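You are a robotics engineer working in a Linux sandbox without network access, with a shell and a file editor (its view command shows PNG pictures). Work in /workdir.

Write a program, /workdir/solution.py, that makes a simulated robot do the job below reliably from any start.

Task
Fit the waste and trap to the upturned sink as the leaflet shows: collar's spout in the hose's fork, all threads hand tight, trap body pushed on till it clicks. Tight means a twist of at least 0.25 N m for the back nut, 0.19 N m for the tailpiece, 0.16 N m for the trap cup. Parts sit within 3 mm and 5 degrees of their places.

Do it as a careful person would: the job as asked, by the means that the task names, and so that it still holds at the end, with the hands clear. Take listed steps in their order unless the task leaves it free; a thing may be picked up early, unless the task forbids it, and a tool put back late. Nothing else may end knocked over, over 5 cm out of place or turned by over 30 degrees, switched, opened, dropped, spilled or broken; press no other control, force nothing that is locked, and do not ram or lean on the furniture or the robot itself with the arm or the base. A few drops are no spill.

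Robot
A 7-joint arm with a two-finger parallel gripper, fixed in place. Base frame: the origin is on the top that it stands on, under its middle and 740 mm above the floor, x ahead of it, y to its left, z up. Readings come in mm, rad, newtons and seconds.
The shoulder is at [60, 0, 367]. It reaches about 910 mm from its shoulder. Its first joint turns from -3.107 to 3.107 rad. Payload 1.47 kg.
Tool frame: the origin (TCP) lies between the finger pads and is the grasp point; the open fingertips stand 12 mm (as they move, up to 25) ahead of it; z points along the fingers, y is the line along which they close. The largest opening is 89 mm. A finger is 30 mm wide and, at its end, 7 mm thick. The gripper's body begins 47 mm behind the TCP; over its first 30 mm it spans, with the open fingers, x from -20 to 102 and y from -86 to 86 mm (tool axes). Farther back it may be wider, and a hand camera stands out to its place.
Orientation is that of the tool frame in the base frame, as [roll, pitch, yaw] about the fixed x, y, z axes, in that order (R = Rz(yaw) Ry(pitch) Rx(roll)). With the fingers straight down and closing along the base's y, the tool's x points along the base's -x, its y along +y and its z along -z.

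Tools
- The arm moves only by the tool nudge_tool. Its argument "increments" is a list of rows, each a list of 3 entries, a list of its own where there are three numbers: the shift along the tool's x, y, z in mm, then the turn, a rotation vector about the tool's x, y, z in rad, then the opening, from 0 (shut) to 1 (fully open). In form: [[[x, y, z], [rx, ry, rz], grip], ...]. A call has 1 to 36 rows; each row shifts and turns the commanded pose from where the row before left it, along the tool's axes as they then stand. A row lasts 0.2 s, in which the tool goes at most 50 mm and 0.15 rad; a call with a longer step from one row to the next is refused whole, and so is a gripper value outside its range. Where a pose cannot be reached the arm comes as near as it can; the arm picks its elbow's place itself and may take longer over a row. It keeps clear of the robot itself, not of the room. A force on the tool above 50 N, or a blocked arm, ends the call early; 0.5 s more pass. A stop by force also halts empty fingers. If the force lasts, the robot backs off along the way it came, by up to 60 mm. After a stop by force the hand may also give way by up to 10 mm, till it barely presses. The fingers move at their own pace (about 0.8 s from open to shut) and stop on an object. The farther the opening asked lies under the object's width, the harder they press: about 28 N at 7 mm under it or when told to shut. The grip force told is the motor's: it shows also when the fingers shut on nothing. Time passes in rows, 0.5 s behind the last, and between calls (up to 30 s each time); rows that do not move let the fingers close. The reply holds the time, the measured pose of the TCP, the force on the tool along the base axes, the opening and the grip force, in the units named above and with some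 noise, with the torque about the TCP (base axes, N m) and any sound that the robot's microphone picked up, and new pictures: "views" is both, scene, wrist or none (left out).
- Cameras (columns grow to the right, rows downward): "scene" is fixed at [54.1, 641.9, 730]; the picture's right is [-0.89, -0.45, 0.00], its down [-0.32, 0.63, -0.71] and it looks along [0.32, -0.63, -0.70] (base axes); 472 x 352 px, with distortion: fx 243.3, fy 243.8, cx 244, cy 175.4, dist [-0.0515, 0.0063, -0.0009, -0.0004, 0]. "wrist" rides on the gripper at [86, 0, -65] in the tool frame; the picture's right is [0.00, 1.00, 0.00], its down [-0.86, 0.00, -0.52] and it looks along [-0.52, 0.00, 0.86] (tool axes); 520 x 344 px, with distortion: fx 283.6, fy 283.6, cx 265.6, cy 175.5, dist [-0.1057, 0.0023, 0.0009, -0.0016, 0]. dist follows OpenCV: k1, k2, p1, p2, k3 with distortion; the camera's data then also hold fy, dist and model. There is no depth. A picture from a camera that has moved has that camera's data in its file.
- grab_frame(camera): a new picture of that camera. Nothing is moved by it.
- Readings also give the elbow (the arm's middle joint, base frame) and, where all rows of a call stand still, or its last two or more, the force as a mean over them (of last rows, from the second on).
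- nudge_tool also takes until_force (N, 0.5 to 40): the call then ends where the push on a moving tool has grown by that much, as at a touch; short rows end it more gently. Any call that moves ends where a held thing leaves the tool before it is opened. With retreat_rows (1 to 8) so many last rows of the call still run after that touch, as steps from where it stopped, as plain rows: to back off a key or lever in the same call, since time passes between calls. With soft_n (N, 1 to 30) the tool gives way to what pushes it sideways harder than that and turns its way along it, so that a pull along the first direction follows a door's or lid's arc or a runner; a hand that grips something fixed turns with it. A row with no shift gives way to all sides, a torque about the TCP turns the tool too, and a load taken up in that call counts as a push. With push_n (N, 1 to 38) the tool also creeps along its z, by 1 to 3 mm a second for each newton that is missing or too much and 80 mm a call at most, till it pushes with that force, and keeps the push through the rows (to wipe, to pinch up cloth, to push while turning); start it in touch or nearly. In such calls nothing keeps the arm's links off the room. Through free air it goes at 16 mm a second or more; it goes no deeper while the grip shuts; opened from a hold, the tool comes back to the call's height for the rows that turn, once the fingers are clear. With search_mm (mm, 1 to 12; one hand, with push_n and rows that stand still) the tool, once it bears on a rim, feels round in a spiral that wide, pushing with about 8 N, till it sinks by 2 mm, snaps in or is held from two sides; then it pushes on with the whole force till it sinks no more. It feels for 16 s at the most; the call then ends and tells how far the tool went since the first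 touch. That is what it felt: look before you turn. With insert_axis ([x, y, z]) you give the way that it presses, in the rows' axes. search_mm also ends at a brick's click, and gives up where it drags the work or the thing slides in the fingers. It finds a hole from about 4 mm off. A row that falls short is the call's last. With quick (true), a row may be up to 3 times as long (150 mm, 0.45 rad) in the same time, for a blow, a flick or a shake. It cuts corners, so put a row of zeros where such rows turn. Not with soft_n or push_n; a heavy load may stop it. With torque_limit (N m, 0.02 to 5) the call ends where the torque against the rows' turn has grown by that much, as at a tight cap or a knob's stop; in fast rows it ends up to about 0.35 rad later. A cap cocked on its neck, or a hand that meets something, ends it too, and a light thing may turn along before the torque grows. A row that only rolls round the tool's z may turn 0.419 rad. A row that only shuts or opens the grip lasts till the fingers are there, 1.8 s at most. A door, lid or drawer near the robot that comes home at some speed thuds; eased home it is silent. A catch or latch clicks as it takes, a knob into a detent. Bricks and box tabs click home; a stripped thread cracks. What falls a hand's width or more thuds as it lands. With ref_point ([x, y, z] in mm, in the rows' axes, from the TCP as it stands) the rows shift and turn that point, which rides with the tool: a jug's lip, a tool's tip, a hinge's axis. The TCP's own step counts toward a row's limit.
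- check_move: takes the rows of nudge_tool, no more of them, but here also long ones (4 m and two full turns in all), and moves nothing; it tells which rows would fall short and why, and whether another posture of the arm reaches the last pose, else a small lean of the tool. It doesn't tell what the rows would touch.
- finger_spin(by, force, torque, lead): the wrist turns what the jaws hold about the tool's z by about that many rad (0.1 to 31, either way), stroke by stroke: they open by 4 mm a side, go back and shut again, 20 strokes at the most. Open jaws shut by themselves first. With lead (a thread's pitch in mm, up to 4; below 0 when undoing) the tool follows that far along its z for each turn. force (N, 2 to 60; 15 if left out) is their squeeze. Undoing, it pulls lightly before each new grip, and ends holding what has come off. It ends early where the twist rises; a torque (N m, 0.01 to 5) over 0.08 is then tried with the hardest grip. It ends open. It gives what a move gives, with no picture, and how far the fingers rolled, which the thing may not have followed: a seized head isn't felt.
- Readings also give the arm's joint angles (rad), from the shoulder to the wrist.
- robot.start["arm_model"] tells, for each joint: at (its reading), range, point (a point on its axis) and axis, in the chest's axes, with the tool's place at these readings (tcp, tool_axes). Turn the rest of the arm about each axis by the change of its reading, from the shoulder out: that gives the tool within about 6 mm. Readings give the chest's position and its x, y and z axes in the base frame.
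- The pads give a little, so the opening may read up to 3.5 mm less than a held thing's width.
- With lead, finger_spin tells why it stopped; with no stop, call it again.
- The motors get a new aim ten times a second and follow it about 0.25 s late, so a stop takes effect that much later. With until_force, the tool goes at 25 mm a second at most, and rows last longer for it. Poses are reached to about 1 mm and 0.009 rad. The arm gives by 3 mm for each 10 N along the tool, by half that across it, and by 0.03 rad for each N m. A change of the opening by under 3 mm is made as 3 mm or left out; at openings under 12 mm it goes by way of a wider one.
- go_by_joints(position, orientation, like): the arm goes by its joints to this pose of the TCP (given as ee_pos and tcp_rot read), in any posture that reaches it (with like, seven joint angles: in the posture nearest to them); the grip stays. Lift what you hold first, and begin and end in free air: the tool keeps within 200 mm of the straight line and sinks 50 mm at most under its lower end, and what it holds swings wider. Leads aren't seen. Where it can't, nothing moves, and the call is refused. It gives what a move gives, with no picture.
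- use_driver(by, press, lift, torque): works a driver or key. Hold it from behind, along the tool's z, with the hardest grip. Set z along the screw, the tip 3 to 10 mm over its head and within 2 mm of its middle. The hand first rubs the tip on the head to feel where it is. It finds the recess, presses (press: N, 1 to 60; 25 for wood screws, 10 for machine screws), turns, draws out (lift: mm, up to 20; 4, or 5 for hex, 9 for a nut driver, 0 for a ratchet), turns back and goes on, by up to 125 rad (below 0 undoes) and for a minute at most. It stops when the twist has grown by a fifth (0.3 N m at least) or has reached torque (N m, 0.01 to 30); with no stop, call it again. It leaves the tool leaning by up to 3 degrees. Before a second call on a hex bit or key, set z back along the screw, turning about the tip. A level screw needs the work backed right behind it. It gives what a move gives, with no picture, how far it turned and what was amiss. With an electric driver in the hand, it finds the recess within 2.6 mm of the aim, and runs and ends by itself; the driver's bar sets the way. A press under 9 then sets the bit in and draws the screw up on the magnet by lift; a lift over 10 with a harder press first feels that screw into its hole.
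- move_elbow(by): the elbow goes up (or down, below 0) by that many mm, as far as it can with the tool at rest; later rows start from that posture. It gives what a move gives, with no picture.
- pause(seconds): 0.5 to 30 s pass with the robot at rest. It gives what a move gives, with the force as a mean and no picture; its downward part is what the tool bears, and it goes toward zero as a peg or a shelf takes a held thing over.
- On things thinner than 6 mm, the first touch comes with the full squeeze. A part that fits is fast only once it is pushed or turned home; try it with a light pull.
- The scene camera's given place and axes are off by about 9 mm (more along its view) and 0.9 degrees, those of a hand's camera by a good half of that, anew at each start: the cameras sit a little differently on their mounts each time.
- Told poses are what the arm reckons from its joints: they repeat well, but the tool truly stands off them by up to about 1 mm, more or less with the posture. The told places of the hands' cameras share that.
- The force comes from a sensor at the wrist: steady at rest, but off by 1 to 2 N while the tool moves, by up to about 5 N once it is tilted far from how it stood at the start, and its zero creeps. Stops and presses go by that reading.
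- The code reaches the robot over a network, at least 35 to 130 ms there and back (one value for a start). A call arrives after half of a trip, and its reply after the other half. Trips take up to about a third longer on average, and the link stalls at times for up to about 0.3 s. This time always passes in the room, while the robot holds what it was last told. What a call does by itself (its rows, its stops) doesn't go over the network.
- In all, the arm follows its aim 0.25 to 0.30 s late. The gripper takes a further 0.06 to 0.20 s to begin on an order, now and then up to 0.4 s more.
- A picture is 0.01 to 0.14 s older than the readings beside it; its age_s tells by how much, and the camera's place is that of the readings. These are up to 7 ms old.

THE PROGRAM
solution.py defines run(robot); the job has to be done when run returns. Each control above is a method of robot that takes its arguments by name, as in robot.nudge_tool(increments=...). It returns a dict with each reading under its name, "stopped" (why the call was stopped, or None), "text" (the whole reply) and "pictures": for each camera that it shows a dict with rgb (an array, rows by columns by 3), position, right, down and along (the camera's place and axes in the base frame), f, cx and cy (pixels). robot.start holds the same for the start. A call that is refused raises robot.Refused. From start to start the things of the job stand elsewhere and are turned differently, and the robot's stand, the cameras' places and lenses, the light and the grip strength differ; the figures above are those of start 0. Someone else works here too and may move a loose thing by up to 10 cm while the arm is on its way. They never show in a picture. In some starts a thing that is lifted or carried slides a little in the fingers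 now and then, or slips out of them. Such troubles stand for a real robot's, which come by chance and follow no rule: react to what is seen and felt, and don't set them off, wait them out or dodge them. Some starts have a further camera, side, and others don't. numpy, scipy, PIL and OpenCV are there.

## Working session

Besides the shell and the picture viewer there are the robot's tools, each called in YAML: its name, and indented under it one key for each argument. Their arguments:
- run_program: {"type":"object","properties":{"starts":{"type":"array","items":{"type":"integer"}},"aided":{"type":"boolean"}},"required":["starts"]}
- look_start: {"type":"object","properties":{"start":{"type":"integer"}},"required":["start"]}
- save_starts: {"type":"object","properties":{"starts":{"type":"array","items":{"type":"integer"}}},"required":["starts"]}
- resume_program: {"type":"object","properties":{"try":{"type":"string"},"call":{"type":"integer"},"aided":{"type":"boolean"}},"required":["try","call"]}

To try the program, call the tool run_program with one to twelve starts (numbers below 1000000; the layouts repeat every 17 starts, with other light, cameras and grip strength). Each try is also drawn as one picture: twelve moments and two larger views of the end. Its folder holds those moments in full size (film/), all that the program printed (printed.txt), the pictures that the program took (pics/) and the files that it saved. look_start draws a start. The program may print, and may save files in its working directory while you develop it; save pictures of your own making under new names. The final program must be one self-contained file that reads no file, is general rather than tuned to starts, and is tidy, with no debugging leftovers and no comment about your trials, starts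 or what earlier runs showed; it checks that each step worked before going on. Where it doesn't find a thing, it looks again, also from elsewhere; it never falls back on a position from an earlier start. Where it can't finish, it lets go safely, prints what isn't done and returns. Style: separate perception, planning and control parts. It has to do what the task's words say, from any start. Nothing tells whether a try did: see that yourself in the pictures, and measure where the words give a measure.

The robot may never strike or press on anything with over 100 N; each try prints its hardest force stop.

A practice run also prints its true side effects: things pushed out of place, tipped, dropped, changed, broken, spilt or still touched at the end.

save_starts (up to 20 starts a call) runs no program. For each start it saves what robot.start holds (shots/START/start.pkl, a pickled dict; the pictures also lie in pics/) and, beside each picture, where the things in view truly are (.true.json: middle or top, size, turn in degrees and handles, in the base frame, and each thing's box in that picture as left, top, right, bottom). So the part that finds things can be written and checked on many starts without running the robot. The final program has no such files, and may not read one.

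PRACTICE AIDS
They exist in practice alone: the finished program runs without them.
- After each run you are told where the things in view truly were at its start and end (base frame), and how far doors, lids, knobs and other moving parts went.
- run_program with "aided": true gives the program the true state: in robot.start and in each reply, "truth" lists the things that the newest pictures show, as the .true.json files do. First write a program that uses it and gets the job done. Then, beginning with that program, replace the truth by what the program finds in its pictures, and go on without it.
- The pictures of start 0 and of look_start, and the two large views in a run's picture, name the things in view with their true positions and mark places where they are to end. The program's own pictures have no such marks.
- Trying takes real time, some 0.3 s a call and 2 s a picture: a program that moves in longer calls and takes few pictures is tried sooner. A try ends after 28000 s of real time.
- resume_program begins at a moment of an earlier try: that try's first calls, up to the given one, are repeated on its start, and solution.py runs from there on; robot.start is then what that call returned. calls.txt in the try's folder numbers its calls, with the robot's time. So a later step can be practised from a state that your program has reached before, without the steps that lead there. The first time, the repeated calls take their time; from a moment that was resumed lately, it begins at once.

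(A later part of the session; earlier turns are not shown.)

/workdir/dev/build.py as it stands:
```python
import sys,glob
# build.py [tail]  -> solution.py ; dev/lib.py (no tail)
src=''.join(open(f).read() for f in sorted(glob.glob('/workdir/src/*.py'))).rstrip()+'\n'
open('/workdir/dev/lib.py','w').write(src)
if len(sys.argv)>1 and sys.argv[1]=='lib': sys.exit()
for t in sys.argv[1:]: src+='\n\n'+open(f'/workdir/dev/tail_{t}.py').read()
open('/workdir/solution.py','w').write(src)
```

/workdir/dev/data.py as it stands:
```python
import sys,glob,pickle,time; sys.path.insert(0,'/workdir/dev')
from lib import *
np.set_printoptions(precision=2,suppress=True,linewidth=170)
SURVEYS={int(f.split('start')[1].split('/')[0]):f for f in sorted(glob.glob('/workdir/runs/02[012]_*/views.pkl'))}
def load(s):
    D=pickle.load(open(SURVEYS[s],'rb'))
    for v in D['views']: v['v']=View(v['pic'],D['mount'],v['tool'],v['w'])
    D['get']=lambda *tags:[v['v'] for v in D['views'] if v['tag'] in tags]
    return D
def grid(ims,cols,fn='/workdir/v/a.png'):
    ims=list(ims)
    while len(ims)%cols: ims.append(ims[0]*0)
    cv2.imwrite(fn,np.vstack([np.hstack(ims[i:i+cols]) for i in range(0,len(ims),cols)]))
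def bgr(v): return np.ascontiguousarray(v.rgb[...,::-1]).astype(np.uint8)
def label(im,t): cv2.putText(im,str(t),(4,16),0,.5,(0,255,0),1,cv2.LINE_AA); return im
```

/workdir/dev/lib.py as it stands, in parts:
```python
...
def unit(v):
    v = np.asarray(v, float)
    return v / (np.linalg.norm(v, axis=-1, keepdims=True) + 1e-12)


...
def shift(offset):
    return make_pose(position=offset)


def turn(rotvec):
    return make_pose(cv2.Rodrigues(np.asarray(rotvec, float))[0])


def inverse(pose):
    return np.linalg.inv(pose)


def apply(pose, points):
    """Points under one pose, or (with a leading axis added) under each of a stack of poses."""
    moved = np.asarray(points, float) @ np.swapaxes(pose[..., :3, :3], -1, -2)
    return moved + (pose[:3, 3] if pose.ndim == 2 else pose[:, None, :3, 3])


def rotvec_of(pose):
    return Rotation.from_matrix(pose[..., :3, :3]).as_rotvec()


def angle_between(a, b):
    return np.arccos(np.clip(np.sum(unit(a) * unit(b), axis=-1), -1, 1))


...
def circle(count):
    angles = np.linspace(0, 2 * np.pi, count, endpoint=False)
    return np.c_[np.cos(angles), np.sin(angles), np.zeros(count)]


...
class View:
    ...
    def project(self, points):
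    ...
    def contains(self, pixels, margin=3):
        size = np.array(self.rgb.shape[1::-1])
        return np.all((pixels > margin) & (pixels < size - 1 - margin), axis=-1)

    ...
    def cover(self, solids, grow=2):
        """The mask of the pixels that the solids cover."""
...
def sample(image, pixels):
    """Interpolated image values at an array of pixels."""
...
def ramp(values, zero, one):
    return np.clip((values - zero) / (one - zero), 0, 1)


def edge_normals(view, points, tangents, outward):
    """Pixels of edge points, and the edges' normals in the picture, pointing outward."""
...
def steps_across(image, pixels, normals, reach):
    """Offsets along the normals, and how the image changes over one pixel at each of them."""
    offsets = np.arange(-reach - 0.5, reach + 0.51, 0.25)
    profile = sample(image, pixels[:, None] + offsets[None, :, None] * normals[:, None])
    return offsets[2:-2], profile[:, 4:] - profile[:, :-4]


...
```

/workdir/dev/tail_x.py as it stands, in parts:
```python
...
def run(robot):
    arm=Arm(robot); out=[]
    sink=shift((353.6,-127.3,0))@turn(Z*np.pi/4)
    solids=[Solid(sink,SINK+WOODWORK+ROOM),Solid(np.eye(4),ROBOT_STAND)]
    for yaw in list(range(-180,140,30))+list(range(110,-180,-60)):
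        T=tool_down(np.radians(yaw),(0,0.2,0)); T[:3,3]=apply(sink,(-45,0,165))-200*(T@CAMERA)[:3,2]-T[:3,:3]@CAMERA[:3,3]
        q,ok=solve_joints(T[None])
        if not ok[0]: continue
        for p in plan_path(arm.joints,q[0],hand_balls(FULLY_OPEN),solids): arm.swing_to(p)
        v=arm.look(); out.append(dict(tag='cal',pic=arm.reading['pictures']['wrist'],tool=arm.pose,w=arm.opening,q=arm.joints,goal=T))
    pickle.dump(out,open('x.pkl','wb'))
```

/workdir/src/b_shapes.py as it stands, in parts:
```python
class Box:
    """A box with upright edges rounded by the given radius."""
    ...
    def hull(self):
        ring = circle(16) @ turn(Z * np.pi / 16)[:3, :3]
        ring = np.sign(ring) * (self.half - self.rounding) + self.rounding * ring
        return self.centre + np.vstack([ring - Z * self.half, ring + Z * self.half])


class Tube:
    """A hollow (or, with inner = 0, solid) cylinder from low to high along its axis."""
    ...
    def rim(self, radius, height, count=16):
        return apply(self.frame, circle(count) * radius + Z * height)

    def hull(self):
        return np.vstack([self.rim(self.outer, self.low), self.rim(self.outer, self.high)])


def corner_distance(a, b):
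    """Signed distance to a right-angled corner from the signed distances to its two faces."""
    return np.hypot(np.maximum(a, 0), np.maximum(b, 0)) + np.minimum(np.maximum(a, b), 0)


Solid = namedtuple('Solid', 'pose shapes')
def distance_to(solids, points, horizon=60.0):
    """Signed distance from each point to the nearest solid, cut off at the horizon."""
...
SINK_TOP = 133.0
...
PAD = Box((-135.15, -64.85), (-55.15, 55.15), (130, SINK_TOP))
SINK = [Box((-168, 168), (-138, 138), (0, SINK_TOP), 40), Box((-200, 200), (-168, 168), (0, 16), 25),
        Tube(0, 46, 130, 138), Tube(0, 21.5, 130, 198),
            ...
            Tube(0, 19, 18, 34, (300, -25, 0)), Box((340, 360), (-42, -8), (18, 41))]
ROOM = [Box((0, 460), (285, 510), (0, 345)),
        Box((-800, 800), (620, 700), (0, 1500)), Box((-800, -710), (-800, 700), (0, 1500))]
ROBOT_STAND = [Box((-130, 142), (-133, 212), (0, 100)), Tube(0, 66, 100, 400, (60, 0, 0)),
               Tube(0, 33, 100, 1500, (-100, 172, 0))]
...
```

View /workdir/v/a.png

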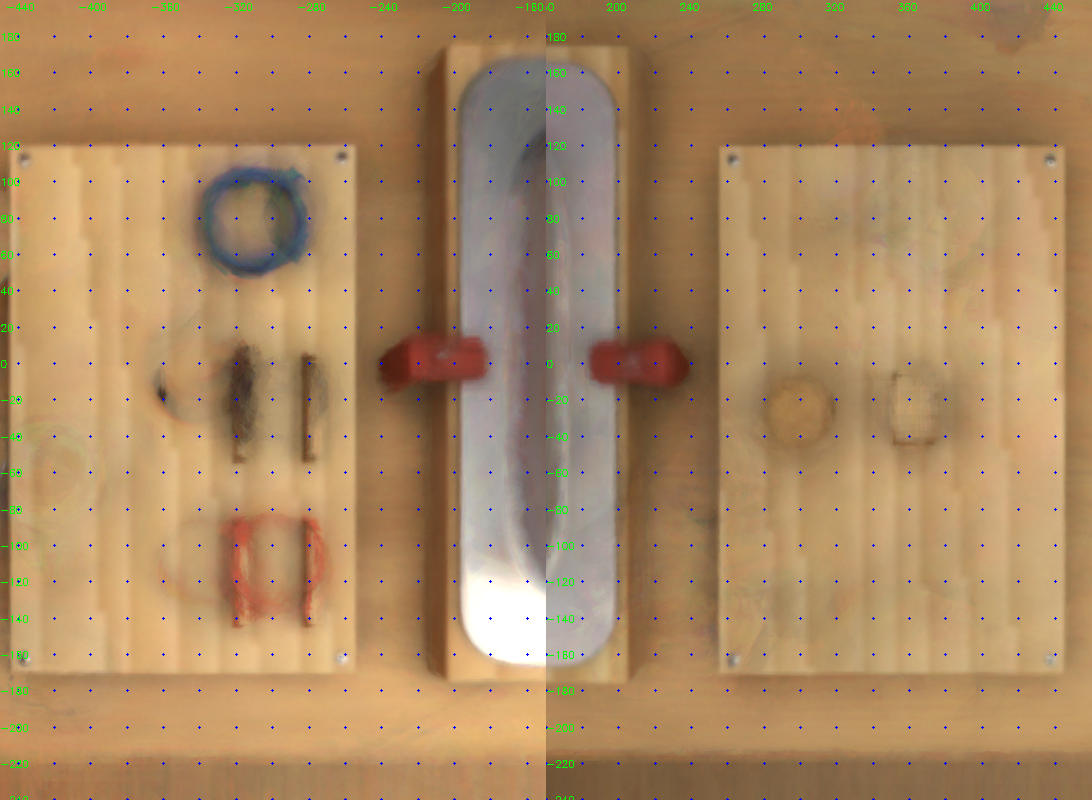

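View /workdir/v/b.png

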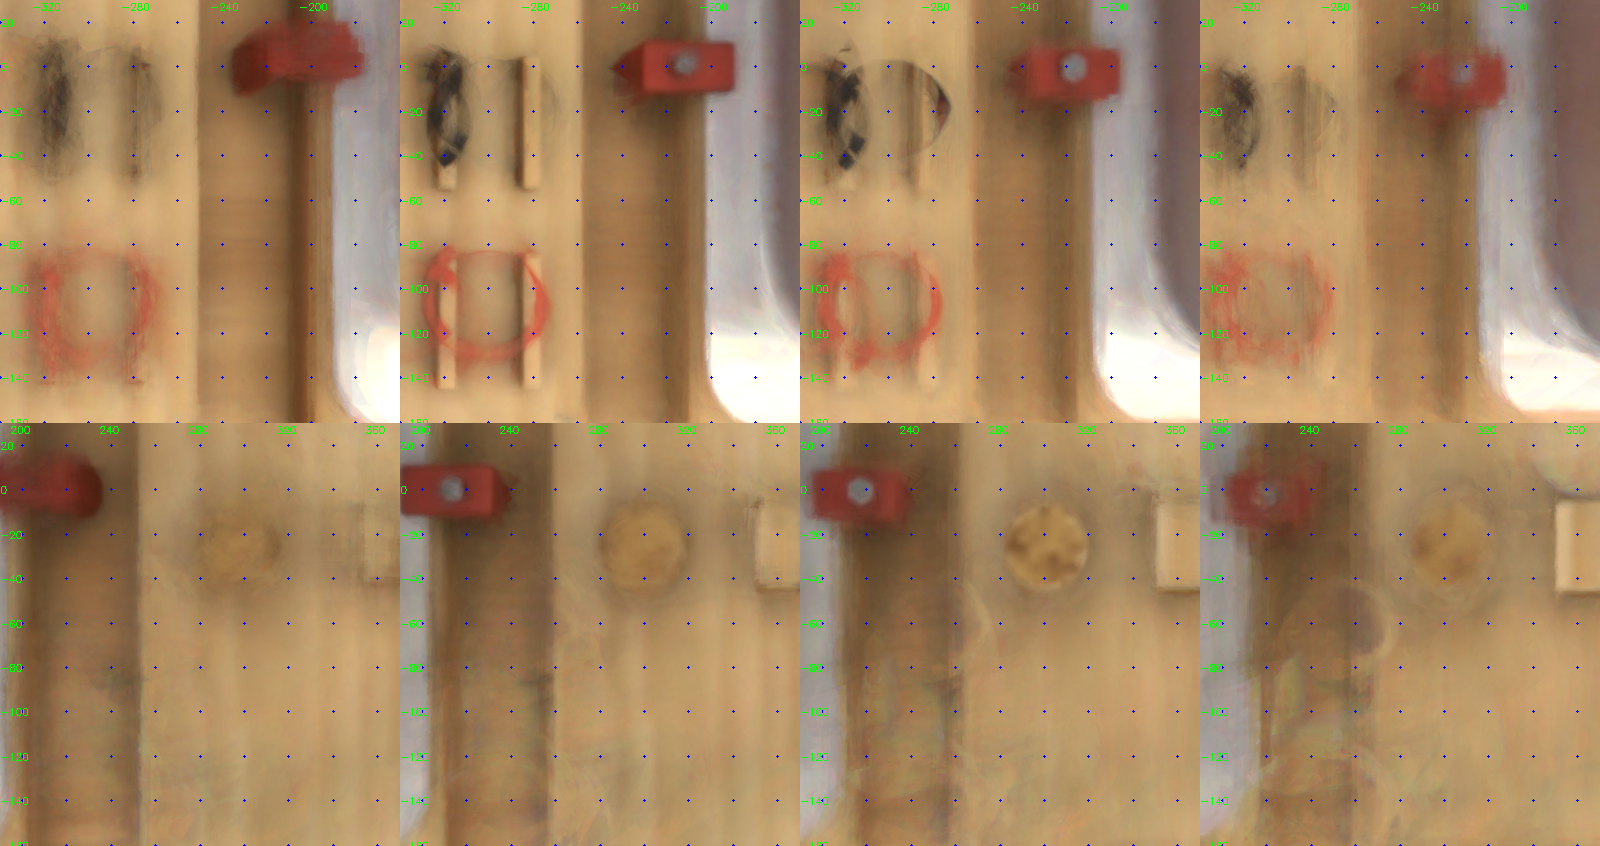

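```bash
cd /workdir && python3 - <<'EOF'
import re
s=open('src/b_shapes.py').read()
a=s.index('SINK = ['); b=s.index('ROOM = [')
s=s[:a]+'''WASTE = Tube(0, 21.5, 130, 198)
STEEL = [Box((-168, 168), (-138, 138), (0, SINK_TOP), 40), Box((-198, 198), (-167, 167), (17, 20), 35),
         Tube(0, 46, 130, 138), WASTE, Box((44, 82), (-15, 15), (130, 168)),
         Box((80, 175), (-10, 10), (130, 168)), Box((160, 195), (-10, 10), (70, 150))]
CLAMPS = [shape for side in (-1, 1) for shape in (Box(sorted((side * 190, side * 231)), (-11, 11), (0, 28)),
                                                  Tube(0, 6, 28, 35, (side * 212, 0, 0)))]
TABLE = Box((-700, 780), (-222, 620), (-40, 0))
BOARDS = [Box((-445, -255), (-170, 120), (-10, 18)), Box((255, 445), (-170, 120), (-10, 18))]
WOODWORK = [TABLE, *BOARDS, Box((-205, -165), (-175, 175), (0, 18)), Box((165, 205), (-175, 175), (0, 18)),
            *(Box((x - 4, x + 4), (y - 30, y + 30), (10, 26)) for x in (-319, -281) for y in (-25, -115)),
            Tube(0, 18.5, 10, 34, (300, -25, 0)), Box((351, 371), (-45, -5), (10, 40))]
LEAFLET = Box((0, 470), (270, 510), (0, 345))
WALLS = [Box((-800, 800), (620, 700), (0, 1500)), Box((-800, -710), (-800, 700), (0, 1500))]
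'''+s[s.index('ROBOT_STAND = ['):]
s=s.replace('''def corner_distance(a, b):''','''    def crossed(self, eye, directions, lengths, margin):
        """Which rays from the eye run through the wall, taken thinner by the margin, within their lengths."""
        start = eye - self.origin
        rise, height = directions @ self.axis, start @ self.axis
        rise = np.where(np.abs(rise) < 1e-9, 1e-9, rise)
        margin_at_ends = margin if self.rims else 0
        first, second = (self.low + margin_at_ends - height) / rise, (self.high - margin_at_ends - height) / rise
        across = 1 - rise ** 2 + 1e-12
        nearest = (rise * height - directions @ start) / across
        miss2 = start @ start - height ** 2 - nearest ** 2 * across
        half_out = np.sqrt(np.maximum((self.outer - margin) ** 2 - miss2, 0) / across)
        half_in = np.sqrt(np.maximum((self.inner + margin) ** 2 - miss2, 0) / across) * (self.inner > 0)
        enter = np.maximum(np.minimum(first, second), nearest - half_out)
        leave = np.minimum(np.minimum(np.maximum(first, second), nearest + half_out), lengths)
        return (leave > enter) & ((enter < nearest - half_in) | (leave > nearest + half_in))


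def corner_distance(a, b):''').replace('''self.rim(self.outer, self.high)])


    def crossed''','''self.rim(self.outer, self.high)])

    def crossed''')
open('src/b_shapes.py','w').write(s)
EOF
cat > src/c_parts.py <<'EOF'
class Part:
    """A loose part. Its frame has the origin at the foot of its main axis, and z up as it is fitted."""

    def __init__(self, name, colour, tubes, seat, round_=True):
        self.name, self.colour, self.tubes, self.seat, self.round = name, colour, tubes, seat, round_
        self.hull = np.vstack([tube.hull() for tube in tubes])
        self.centre = (self.hull.min(axis=0) + self.hull.max(axis=0)) / 2
        self.height = self.hull[:, 2].max()
        self.inside, self.around = self.shell(-3, -0.8, 100), self.shell(4, 7, 60)
        rims = [(tube, radius, height, side * tube.axis, sign)
                for tube in tubes if tube.rims
                for radius, sign in ((tube.outer, 1), (tube.inner, -1)) if radius
                for height, side in ((tube.low, -1), (tube.high, 1))]
        points, tangents, outward = [], [], []
        for tube, radius, height, face, sign in rims:
            count = int(radius * 1.5)
            radial = circle(count) @ tube.frame[:3, :3].T
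            points.append(tube.rim(radius, height, count))
            tangents.append(np.cross(tube.axis, radial))
            outward.append(sign * radial + face)
        self.rims = [np.vstack(rows) for rows in (points, tangents, outward)]

    def shell(self, low, high, count):
        """Evenly spread points whose distance from the surface lies between low and high."""
        points = np.random.default_rng(0).uniform(self.hull.min(axis=0) - 8, self.hull.max(axis=0) + 8, (6000, 3))
        distance = distance_to([Solid(np.eye(4), self.tubes)], points)
        return spread(points[(distance > low) & (distance < high)], count)

    def solid(self, pose):
        return Solid(pose, self.tubes)

    def middle(self, pose):
        return apply(pose, self.centre)


def spread(points, count):
    """So many of the points, each as far as can be from those before it."""
    chosen, gaps = [], np.full(len(points), np.inf)
    for _ in range(count):
        chosen.append(points[gaps.argmax()])
        gaps = np.minimum(gaps, np.linalg.norm(points - chosen[-1], axis=1))
    return np.array(chosen)


OUTLET = 78.5
BEND = [Tube(0, 17, -9.5, 9.5, (OUTLET - 18 + 18 * np.sin(a), 0, 57 - 18 * np.cos(a)), (np.cos(a), 0, np.sin(a)), False)
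        for a in np.radians([15, 45, 75])]

SEAL = Part('waste seal', 'black', [Tube(22.5, 29, 0.8, 7.2)], seat=138)
COLLAR = Part('overflow collar', 'grey', [Tube(22.8, 29, 0, 22), Tube(0, 8, 27, 56, (0, 0, 11), X)], 146, False)
WASHER = Part('fibre washer', 'red', [Tube(23.4, 29, 0, 4)], seat=168)
NUT = Part('back nut', 'blue', [Tube(22, 28, 0, 14)], seat=172)
TAILPIECE = Part('tailpiece', 'white', [Tube(22, 27.5, 0, 14), Tube(17.3, 20, 12, 66)], seat=188)
BODY = Part('trap body', 'white',
            [Tube(20.5, 25.5, 0, 20), Tube(20.5, 29, 20, 58), Tube(20.5, 24.8, 58, 70),
             Tube(0, 17, 25, OUTLET - 18, (0, 0, 39), X, False), *BEND, Tube(17, 20.5, 60, 84, (OUTLET, 0, 0))], 234, False)
DIP_TUBE = Part('dip tube', 'black', [Tube(10.5, 13, 0, 72)], seat=258)
CUP = Part('trap cup', 'white', [Tube(25.5, 29.1, 0, 47), Tube(0, 26, 45, 49, rims=False)], seat=292.5)
PARTS = [SEAL, COLLAR, WASHER, NUT, TAILPIECE, BODY, DIP_TUBE, CUP]


EOF
cat > src/e_find.py <<'EOF'
def colour_shares(view, wood):
    """For each colour of part, how much each pixel looks like it, given a mask of where wood is."""
    log = np.log(view.smooth + 8)
    warm, red, light = log[..., 0] - log[..., 2], log @ np.float32([1, -2, 1]), log.mean(axis=2)
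    wood = wood & (warm > 0.3)
    if wood.sum() > 1000:
        warm, red, light = (channel - np.median(channel[wood]) for channel in (warm, red, light))
    else:
        warm, red, light = warm - 0.65, red + 0.1, light - np.median(light) + 0.3
    blue = ramp(warm, -0.7, -0.95)
    pale = ramp(warm, -0.18, -0.4) * (1 - blue) * ramp(light, -1.3, -0.9)
    red = ramp(red, 0.2, 0.45) * ramp(warm, -0.25, -0.05)
    black = ramp(light, -0.55, -0.95) * (1 - blue) * (1 - red) * ramp(warm, 0.25, 0.0)
    return {'white': pale, 'grey': pale, 'blue': blue, 'red': red, 'black': black}


def read_colours(view, sink):
    """Gives the view its colour shares, and for each colour the evidence for a part at each pixel."""
    steel, stand = view.cover([Solid(sink, STEEL)]), view.cover([Solid(np.eye(4), ROBOT_STAND)], 4)
    clamps, fingers = view.cover([Solid(sink, CLAMPS)]), view.cover(view.fingers())
    pale = steel | stand | view.cover([Solid(sink, [LEAFLET])])
    lookalikes = {'white': pale, 'grey': pale, 'red': clamps, 'blue': stand,
                  'black': stand | view.cover([Solid(sink, [PAD, WASTE])]) | ~view.cover([Solid(sink, [TABLE])])}
    fixed = steel | stand | clamps
    view.shares = colour_shares(view, view.cover([Solid(sink, [TABLE])]) & ~(pale | clamps | fingers))
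    view.evidence = {}
    for colour, share in view.shares.items():
        evidence = share * np.where(lookalikes[colour], 0.25, 1) - (1 - share) * np.where(fixed, 0.6, 1)
        view.evidence[colour] = np.pad((evidence * ~fingers)[1:-1, 1:-1], 1).astype(np.float32)


def evidence_at(views, colour, points):
    return np.array([sample(view.evidence[colour], view.project(points)) for view in views])


def rough_scores(part, poses, views, ground):
    """How well each pose fills, and does not overfill, the part's colour in the views, resting on the ground."""
    inside = evidence_at(views, part.colour, apply(poses, part.inside)).mean(axis=(0, 2))
    around = evidence_at(views, part.colour, apply(poses, part.around)).min(axis=0).mean(axis=1)
    gaps = distance_to(ground, apply(poses, part.inside[:30]), 25.0).min(axis=1)
    return inside - 0.4 * around - 0.4 - 0.03 * np.maximum(-gaps, 0) - 0.02 * np.maximum(gaps - 7, 0)


def random_rotations(part, count, rng):
    tilts = rng.normal(0, 0.25, count)
    if part.height > 30:
        tilts += rng.choice([0, 0, np.pi / 4, np.pi / 2, np.pi / 2, np.pi / 2, np.pi], count)
    return Rotation.from_euler('zyz', np.c_[rng.uniform(-np.pi, np.pi, count), tilts,
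                                            rng.uniform(-np.pi, np.pi, count)]).as_matrix()


def about_centre(part, rotations, centres):
    poses = np.tile(np.eye(4), (len(centres), 1, 1))
    poses[:, :3, :3], poses[:, :3, 3] = rotations, centres - rotations @ part.centre
    return poses


def rough_poses(part, views, region, ground, count):
    """Distinct poses, best first, at which the part's colour is seen within the region (a cloud of points)."""
    rng = np.random.default_rng(1)
    seeds = region[evidence_at(views, part.colour, region).mean(axis=0) > 0.3]
    if not len(seeds):
        return []
    rotations = random_rotations(part, 5000, rng)
    arms = (part.centre - rng.choice(part.inside, len(rotations)))[..., None]
    centres = rng.choice(seeds, len(rotations)) + (rotations @ arms)[..., 0]
    scores = rough_scores(part, about_centre(part, rotations, centres), views, ground)
    for keep, step in zip([500] * 3 + [300] * 4 + [150] * 6, np.geomspace(9, 1.5, 13)):
        best = np.argsort(-scores)[:keep]
        rotations, centres, scores = rotations[best], centres[best], scores[best]
        for _ in range(3):
            turned = Rotation.from_rotvec(rng.normal(0, step / 45, (keep, 3))).as_matrix() @ rotations
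            moved = centres + rng.normal(0, step * 0.6, (keep, 3))
            tried = rough_scores(part, about_centre(part, turned, moved), views, ground)
            better = tried > scores
            rotations[better], centres[better], scores[better] = turned[better], moved[better], tried[better]
    distinct = []
    for pose in about_centre(part, rotations, centres)[np.argsort(-scores)]:
        if len(distinct) < count and all(apart(part, pose, other) > 9 for other in distinct):
            distinct.append(pose)
    return distinct


def apart(part, first, second):
    """About how far the part's surface moves between two poses."""
    marks = np.array([(0, 0, -10), (0, 0, max(part.height, 30))] + [(60, 0, 0)] * (not part.round), float)
    return np.linalg.norm(apply(first, marks) - apply(second, marks), axis=1).max()


def outline(part, eye):
    """The part's edges as seen from an eye in its frame: points, tangents, outward directions, and
    which of them border on the background."""
    points, tangents, outward = ([rows] for rows in part.rims)
    for tube in part.tubes:
        toward = eye - tube.origin - tube.axis * ((eye - tube.origin) @ tube.axis)
        share = tube.outer / np.linalg.norm(toward)
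        count = int((tube.high - tube.low) / 4)
        if share < 0.95 and count > 1:
            heights = np.linspace(tube.low, tube.high, 2 * count + 1)[1::2, None]
            for side in (-1, 1):
                radial = share * unit(toward) + side * np.sqrt(1 - share ** 2) * np.cross(tube.axis, unit(toward))
                points.append(tube.origin + heights * tube.axis + tube.outer * radial)
                tangents.append(np.tile(tube.axis, (count, 1)))
                outward.append(np.tile(radial, (count, 1)))
    points, tangents, outward = (np.vstack(rows) for rows in (points, tangents, outward))
    sight, lengths = unit(points - eye), np.linalg.norm(points - eye, axis=1)
    seen = ~np.any([tube.crossed(eye, sight, lengths, 0.3) for tube in part.tubes], axis=0)
    points, tangents, outward, sight = points[seen], tangents[seen], outward[seen], sight[seen]
    across = unit(np.cross(sight, tangents))
    across *= np.where(np.sum(across * outward, axis=1) < 0, -1, 1)[:, None]
    beside = unit(points + 0.8 * across - eye)
    border = ~np.any([tube.crossed(eye, beside, np.inf, 0) for tube in part.tubes], axis=0)
    return points, tangents, across, border


def hidden(view, points, solids):
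    """Which points lie behind the solids, as the view sees them."""
    ahead = points[:, None] + unit(view.eye - points)[:, None] * np.geomspace(3, 130, 18)[:, None]
    return distance_to(solids, ahead, 1.0).min(axis=1) < 0.3


Edges = namedtuple('Edges', 'points pixels normals offsets trust support')


def match_edges(part, pose, view, blockers, width):
    """Looks for picture edges within a few widths (pixels) of the part's outline."""
    points, tangents, across, border = outline(part, apply(inverse(pose), view.eye))
    rotation, placed = pose[:3, :3], apply(pose, points)
    pixels, normals = edge_normals(view, placed, tangents @ rotation.T, across @ rotation.T)
    keep = view.contains(pixels)
    if keep.any():
        keep &= ~hidden(view, placed, blockers + view.fingers())
    points, pixels, normals, border = points[keep], pixels[keep], normals[keep], border[keep]
    if len(points) < 8:
        return None
    reach, along = np.ceil(2.5 * width), normals[:, ::-1] * (1.2, -1.2)
    offsets = steps_across(view.smooth, pixels[:1], normals[:1], reach)[0]
    change = np.linalg.norm(sum(steps_across(view.smooth, pixels + k * along, normals, reach)[1]
                                for k in (-1, 0, 1)) / 3, axis=2)
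    peaks = (change >= ndimage.maximum_filter1d(change, 5, axis=1)) & (np.abs(offsets) < reach)
    share = [sample(view.shares[part.colour], pixels[:, None] + (offsets + k)[:, None] * normals[:, None])
             for k in (-2, 2)]
    colour = np.where(border[:, None], 0.15 + 0.35 * share[0] + 0.5 * np.clip(share[0] - share[1], -1, 1), 0.6)
    weight = peaks * np.maximum(colour, 0) * ramp(change, 1.5, 9) * np.exp(-0.5 * (offsets / width) ** 2)
    total = weight.sum(axis=1)
    return Edges(points, pixels, normals, weight @ offsets / (total + 1e-9), total / (total + 0.15),
                 weight.max(axis=1) - np.where(border, 0.4, 0.2))


def refine(part, pose, views, blockers, widths, slack=(15, 15, 15, 0.5, 0.5, 0.5), prior=None):
    """Draws the part's outline onto the pictures' edges, searching within each width in turn.

    slack is how far (mm, rad, in the part's axes) the pose may be expected to lie from the prior one.
    """
    prior, slack = pose if prior is None else prior, np.array(slack, float)
    to_centre, from_centre = shift(part.centre), shift(-part.centre)
    for width in widths:
        gone = from_centre @ inverse(prior) @ pose @ to_centre
        rows, targets = [np.diag(1 / slack)], [-np.r_[gone[:3, 3], rotvec_of(gone)] / slack]
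        for view in views:
            edges = match_edges(part, pose, view, blockers, width)
            if edges:
                placed = apply(pose, edges.points)
                slopes = np.stack([np.sum((view.project(placed + 0.1 * axis) - edges.pixels) * edges.normals, axis=1)
                                   for axis in pose[:3, :3].T], axis=1) / 0.1
                weight = np.sqrt(edges.trust) / (2 * width)
                rows.append(np.c_[slopes, np.cross(edges.points - part.centre, slopes)] * weight[:, None])
                targets.append(edges.offsets * weight)
        step = 1.3 * np.linalg.lstsq(np.vstack(rows), np.concatenate(targets), rcond=None)[0]
        pose = pose @ to_centre @ shift(step[:3]) @ turn(step[3:]) @ from_centre
    return pose


def edge_support(part, pose, views, blockers, width=1.0):
    """For each view, how well the outline lies on edges (about 0.4 when it does, below 0 when not),
    and how many of its points show."""
    found = [match_edges(part, pose, view, blockers, width) for view in views]
    return (np.array([edges.support.mean() if edges else 0.0 for edges in found]),
            np.array([len(edges.points) if edges else 0 for edges in found]))


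WIDE, NARROW = (4, 3, 2.5, 2, 1.5), (1.5, 1.2, 1, 1, 0.8, 0.8, 0.7, 0.7)
Sighting = namedtuple('Sighting', 'pose score')


def best_fit(part, guesses, views, blockers):
    """The guess that fits the pictures best once it is refined."""
    def judged(pose, width):
        support, counts = edge_support(part, pose, views, blockers, width)
        return Sighting(pose, support @ counts / (counts.sum() + 30))

    rough = [judged(refine(part, pose, views, blockers, WIDE), 1.5) for pose in guesses]
    rough.sort(key=lambda sighting: -sighting.score)
    fine = [judged(refine(part, sighting.pose, views, blockers, NARROW), 1.0) for sighting in rough[:3]]
    return max(fine, key=lambda sighting: sighting.score, default=Sighting(None, -1))


def grid_points(low, high, step=5.0):
    return np.stack(np.meshgrid(*(np.arange(a, b, step) for a, b in zip(low, high))), axis=-1).reshape(-1, 3)


EOF
sed -i 's/SINK+WOODWORK+ROOM/STEEL+CLAMPS+WOODWORK+WALLS+[LEAFLET]/' dev/tail_*.py
cat >> dev/data.py <<'EOF'
BYNAME={p.name:p for p in PARTS}
def draw(v,part,pose,S=None,size=260,col=(0,255,0)):
    P,_,_,b=outline(part,apply(inverse(pose),v.eye)); u=v.project(apply(pose,P))
    m=(u.min(0)+u.max(0))/2; h=(u.max(0)-u.min(0)).max()/2+10; S=size/2/h
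    im=cv2.warpAffine(bgr(v),np.array([[S,0,size/2-S*m[0]],[0,S,size/2-S*m[1]]]),(size,size),flags=cv2.INTER_CUBIC)
    for p,k in zip(size/2+(u-m)*S,b): cv2.circle(im,tuple(map(int,np.round(p))),1,col if k else (255,0,255),-1)
    return im
def err(part,pose,t):
    c=part.middle(pose); tilt=np.degrees(angle_between(pose[:3,2],Z))
    if part in (SEAL,WASHER,NUT,DIP_TUBE): tilt=min(tilt,180-tilt); tt=min(t['tilt'],180-t['tilt'])
    else: tt=t['tilt']
    yaw=0 if part.round else (np.degrees(np.arctan2(pose[1,0],pose[0,0]))-t['yaw']+180)%360-180
    return np.r_[c-t['centre'],tilt-tt,yaw]
EOF
python3 dev/build.py lib && cat > dev/t14.py <<'EOF'
from data import *
out={}
for s in eval(sys.argv[1]):
    D=load(s); sink=D['sink']; ground=[Solid(sink,STEEL+CLAMPS+WOODWORK)]; block=[Solid(sink,STEEL+CLAMPS),Solid(np.eye(4),ROBOT_STAND)]
    for side,parts in ((-1,[TAILPIECE,COLLAR,NUT,WASHER,SEAL]),(1,[BODY,CUP,DIP_TUBE])):
        V=D['get']('survey%d'%side)
        for v in V: read_colours(v,sink)
        region=apply(sink,grid_points((min(side*170,side*600),-240,2),(max(side*170,side*600),260,95)))
        for p in parts:
            t=time.time(); G=rough_poses(p,V,region,ground,10); t1=time.time(); f=best_fit(p,G,V,block); t2=time.time()
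            if f.pose is None: print(s,p.name,'none'); continue
            e=err(p,f.pose,D['truth'][p.name]); out[s,p.name]=f.pose
            bad=np.linalg.norm(e[:3])>4 or abs(e[3:]).max()>6
            if bad or len(sys.argv)>2: print(s,p.name,'%.2f'%f.score,e,'%.1f %.1f'%(t1-t,t2-t1),'BAD' if bad else '')
pickle.dump(out,open('/workdir/v/poses%d.pkl'%s,'wb'))
EOF
python3 dev/t14.py "[0,10]" v
```

```text
0 tailpiece 0.22 [-0.52  0.96 -0.55  0.82  0.  ] 1.4 1.3 
0 overflow collar 0.29 [-0.87  0.44  0.08  0.57  0.06] 1.3 1.1 
0 back nut 0.35 [-0.07 -0.24  0.67  1.98  0.  ] 1.2 0.3 
0 fibre washer 0.39 [-0.73 -0.14  0.29  2.66  0.  ] 1.3 0.4 
0 waste seal 0.35 [-0.19  0.36  0.88  0.54  0.  ] 1.2 0.4 
0 trap body 0.23 [-0.88 -0.61  0.79 -0.94  0.15] 1.4 2.4 
0 trap cup 0.38 [-0.21  0.48 -1.3   1.41  0.  ] 1.3 0.8 
0 dip tube 0.19 [-0.64 -0.58 -0.41  0.61  0.  ] 1.2 0.8 
10 tailpiece 0.21 [-0.36  0.25  0.35  0.16  0.  ] 1.0 1.0 
10 overflow collar 0.30 [-0.93 -0.1   1.1   0.23 -0.75] 1.0 0.9 
10 back nut 0.38 [-0.08 -0.5   0.21  2.79  0.  ] 0.9 0.4 
10 fibre washer 0.42 [-1.09 -0.94  0.47  2.48  0.  ] 0.9 0.5 
10 waste seal 0.34 [-0.97 -0.18  1.09  0.78  0.  ] 0.9 0.2 
10 trap body 0.20 [ 0.4   0.88  0.96  0.52 -0.34] 1.1 2.3 
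10 trap cup 0.36 [ 0.33 -0.38 -2.18  1.01  0.  ] 1.2 0.8 
10 dip tube 0.26 [-1.11 -0.17  1.25  0.55  0.  ] 1.2 0.8 
```

```bash
cd /workdir && export OMP_NUM_THREADS=1 OPENBLAS_NUM_THREADS=1; (python3 dev/t14.py "[0,1,2,3,4,5,6,7,8,9,10]" > v/o1.txt &  python3 dev/t14.py "[11,12,13,14,15,16,17,21,23,30,32]" > v/o2.txt; wait); cat v/o1.txt v/o2.txt
```

```text
2 trap body -0.05 [-23.69  24.7   37.39 -15.73 -97.48] 1.7 2.4 BAD
2 trap cup 0.23 [ -0.12  -0.56  -1.86 144.55   0.  ] 1.4 0.6 BAD
3 trap body -0.04 [  -4.82   29.98   27.25   20.75 -107.46] 1.1 1.6 BAD
4 trap body -0.02 [  0.43   3.92  -3.56 -32.14  -0.95] 1.1 1.7 BAD
5 trap body -0.06 [-149.03   88.16   12.09    2.4   -77.29] 0.9 1.4 BAD
6 trap body 0.05 [-14.51 -30.29  48.07  -5.66 112.75] 0.9 1.4 BAD
8 trap body 0.00 [-345.24  225.01   16.68   11.66  -68.33] 1.1 1.4 BAD
11 tailpiece 0.01 [-232.01    3.73    9.22    6.35    0.  ] 1.8 1.4 BAD
11 trap cup 0.19 [115.8  -21.38  10.72 179.36   0.  ] 1.6 1.2 BAD
12 trap body -0.06 [  0.44   2.49   0.34 -45.66  -8.15] 1.0 1.6 BAD
13 trap body -0.02 [-219.82   84.04   16.41  -57.44  -76.51] 1.1 1.8 BAD
13 trap cup 0.07 [-65.87 120.66   0.71  68.91   0.  ] 1.1 0.7 BAD
14 tailpiece 0.01 [11.04 -4.55  4.46 19.99  0.  ] 1.0 1.0 BAD
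14 dip tube 0.29 [-2.96 -1.2  -3.32  0.9   0.  ] 1.0 0.6 BAD
15 trap body 0.10 [-18.41  24.48  37.22   3.96 -34.51] 1.0 1.5 BAD
15 trap cup 0.06 [171.64 177.12  11.84  51.65   0.  ] 1.0 0.6 BAD
21 overflow collar 0.22 [-3.84 -1.19  2.3   3.28 -1.17] 1.0 0.7 BAD
21 waste seal 0.28 [-2.15 -1.8   3.46  0.83  0.  ] 1.2 0.3 BAD
21 trap body 0.02 [  39.12   10.53   45.35   -4.02 -157.28] 1.0 1.2 BAD
21 dip tube 0.15 [-2.07 -1.63  6.91 -0.93  0.  ] 1.0 0.9 BAD
23 trap body 0.04 [ 5.37  0.69 -3.09 19.48  9.3 ] 0.9 1.3 BAD
30 trap body -0.01 [-206.39  130.59   14.95  -44.16  -29.03] 0.9 1.5 BAD
32 trap cup -0.01 [156.69 165.11  16.78  57.19   0.  ] 0.9 0.6 BAD
```

```bash
cd /workdir && ls && ls src dev runs | head -120
```

```text
dev
pics
runs
shots
solution.py
src
start0
up.py
v
dev:
base0.py
build.py
corr35.npy
data.py
exp_lib.py
fitdim.py
lib.py
m1.py
m2.py
m3.py
m4.py
m5.py
m6.py
m7.py
meas.py
pics.py
sheet.py
t1.py
t10.py
t11.py
t12.py
t13.py
t14.py
t2.py
t3.py
t4.py
t5.py
t6.py
t7.py
t8.py
t9.py
tail_survey.py
tail_x.py

runs:
002_start0
003_start12
005_start35
006_start35
007_start13
007_start35
008_start35
009_start35
010_start35
011_start35
012_start35
013_start35
014_start35
015_start35
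016_start35
017_start35
018_start35
019_start28
020_start0
020_start10
021_start1
021_start11
021_start12
021_start13
021_start2
021_start3
021_start4
021_start5
021_start6
021_start7
021_start8
021_start9
022_start14
022_start15
022_start16
022_start17
022_start21
022_start23
022_start30
022_start32
023_start21
024_start21

src:
a_geometry.py
b_shapes.py
c_parts.py
d_camera.py
e_find.py
f_kinematics.py
h_control.py
```

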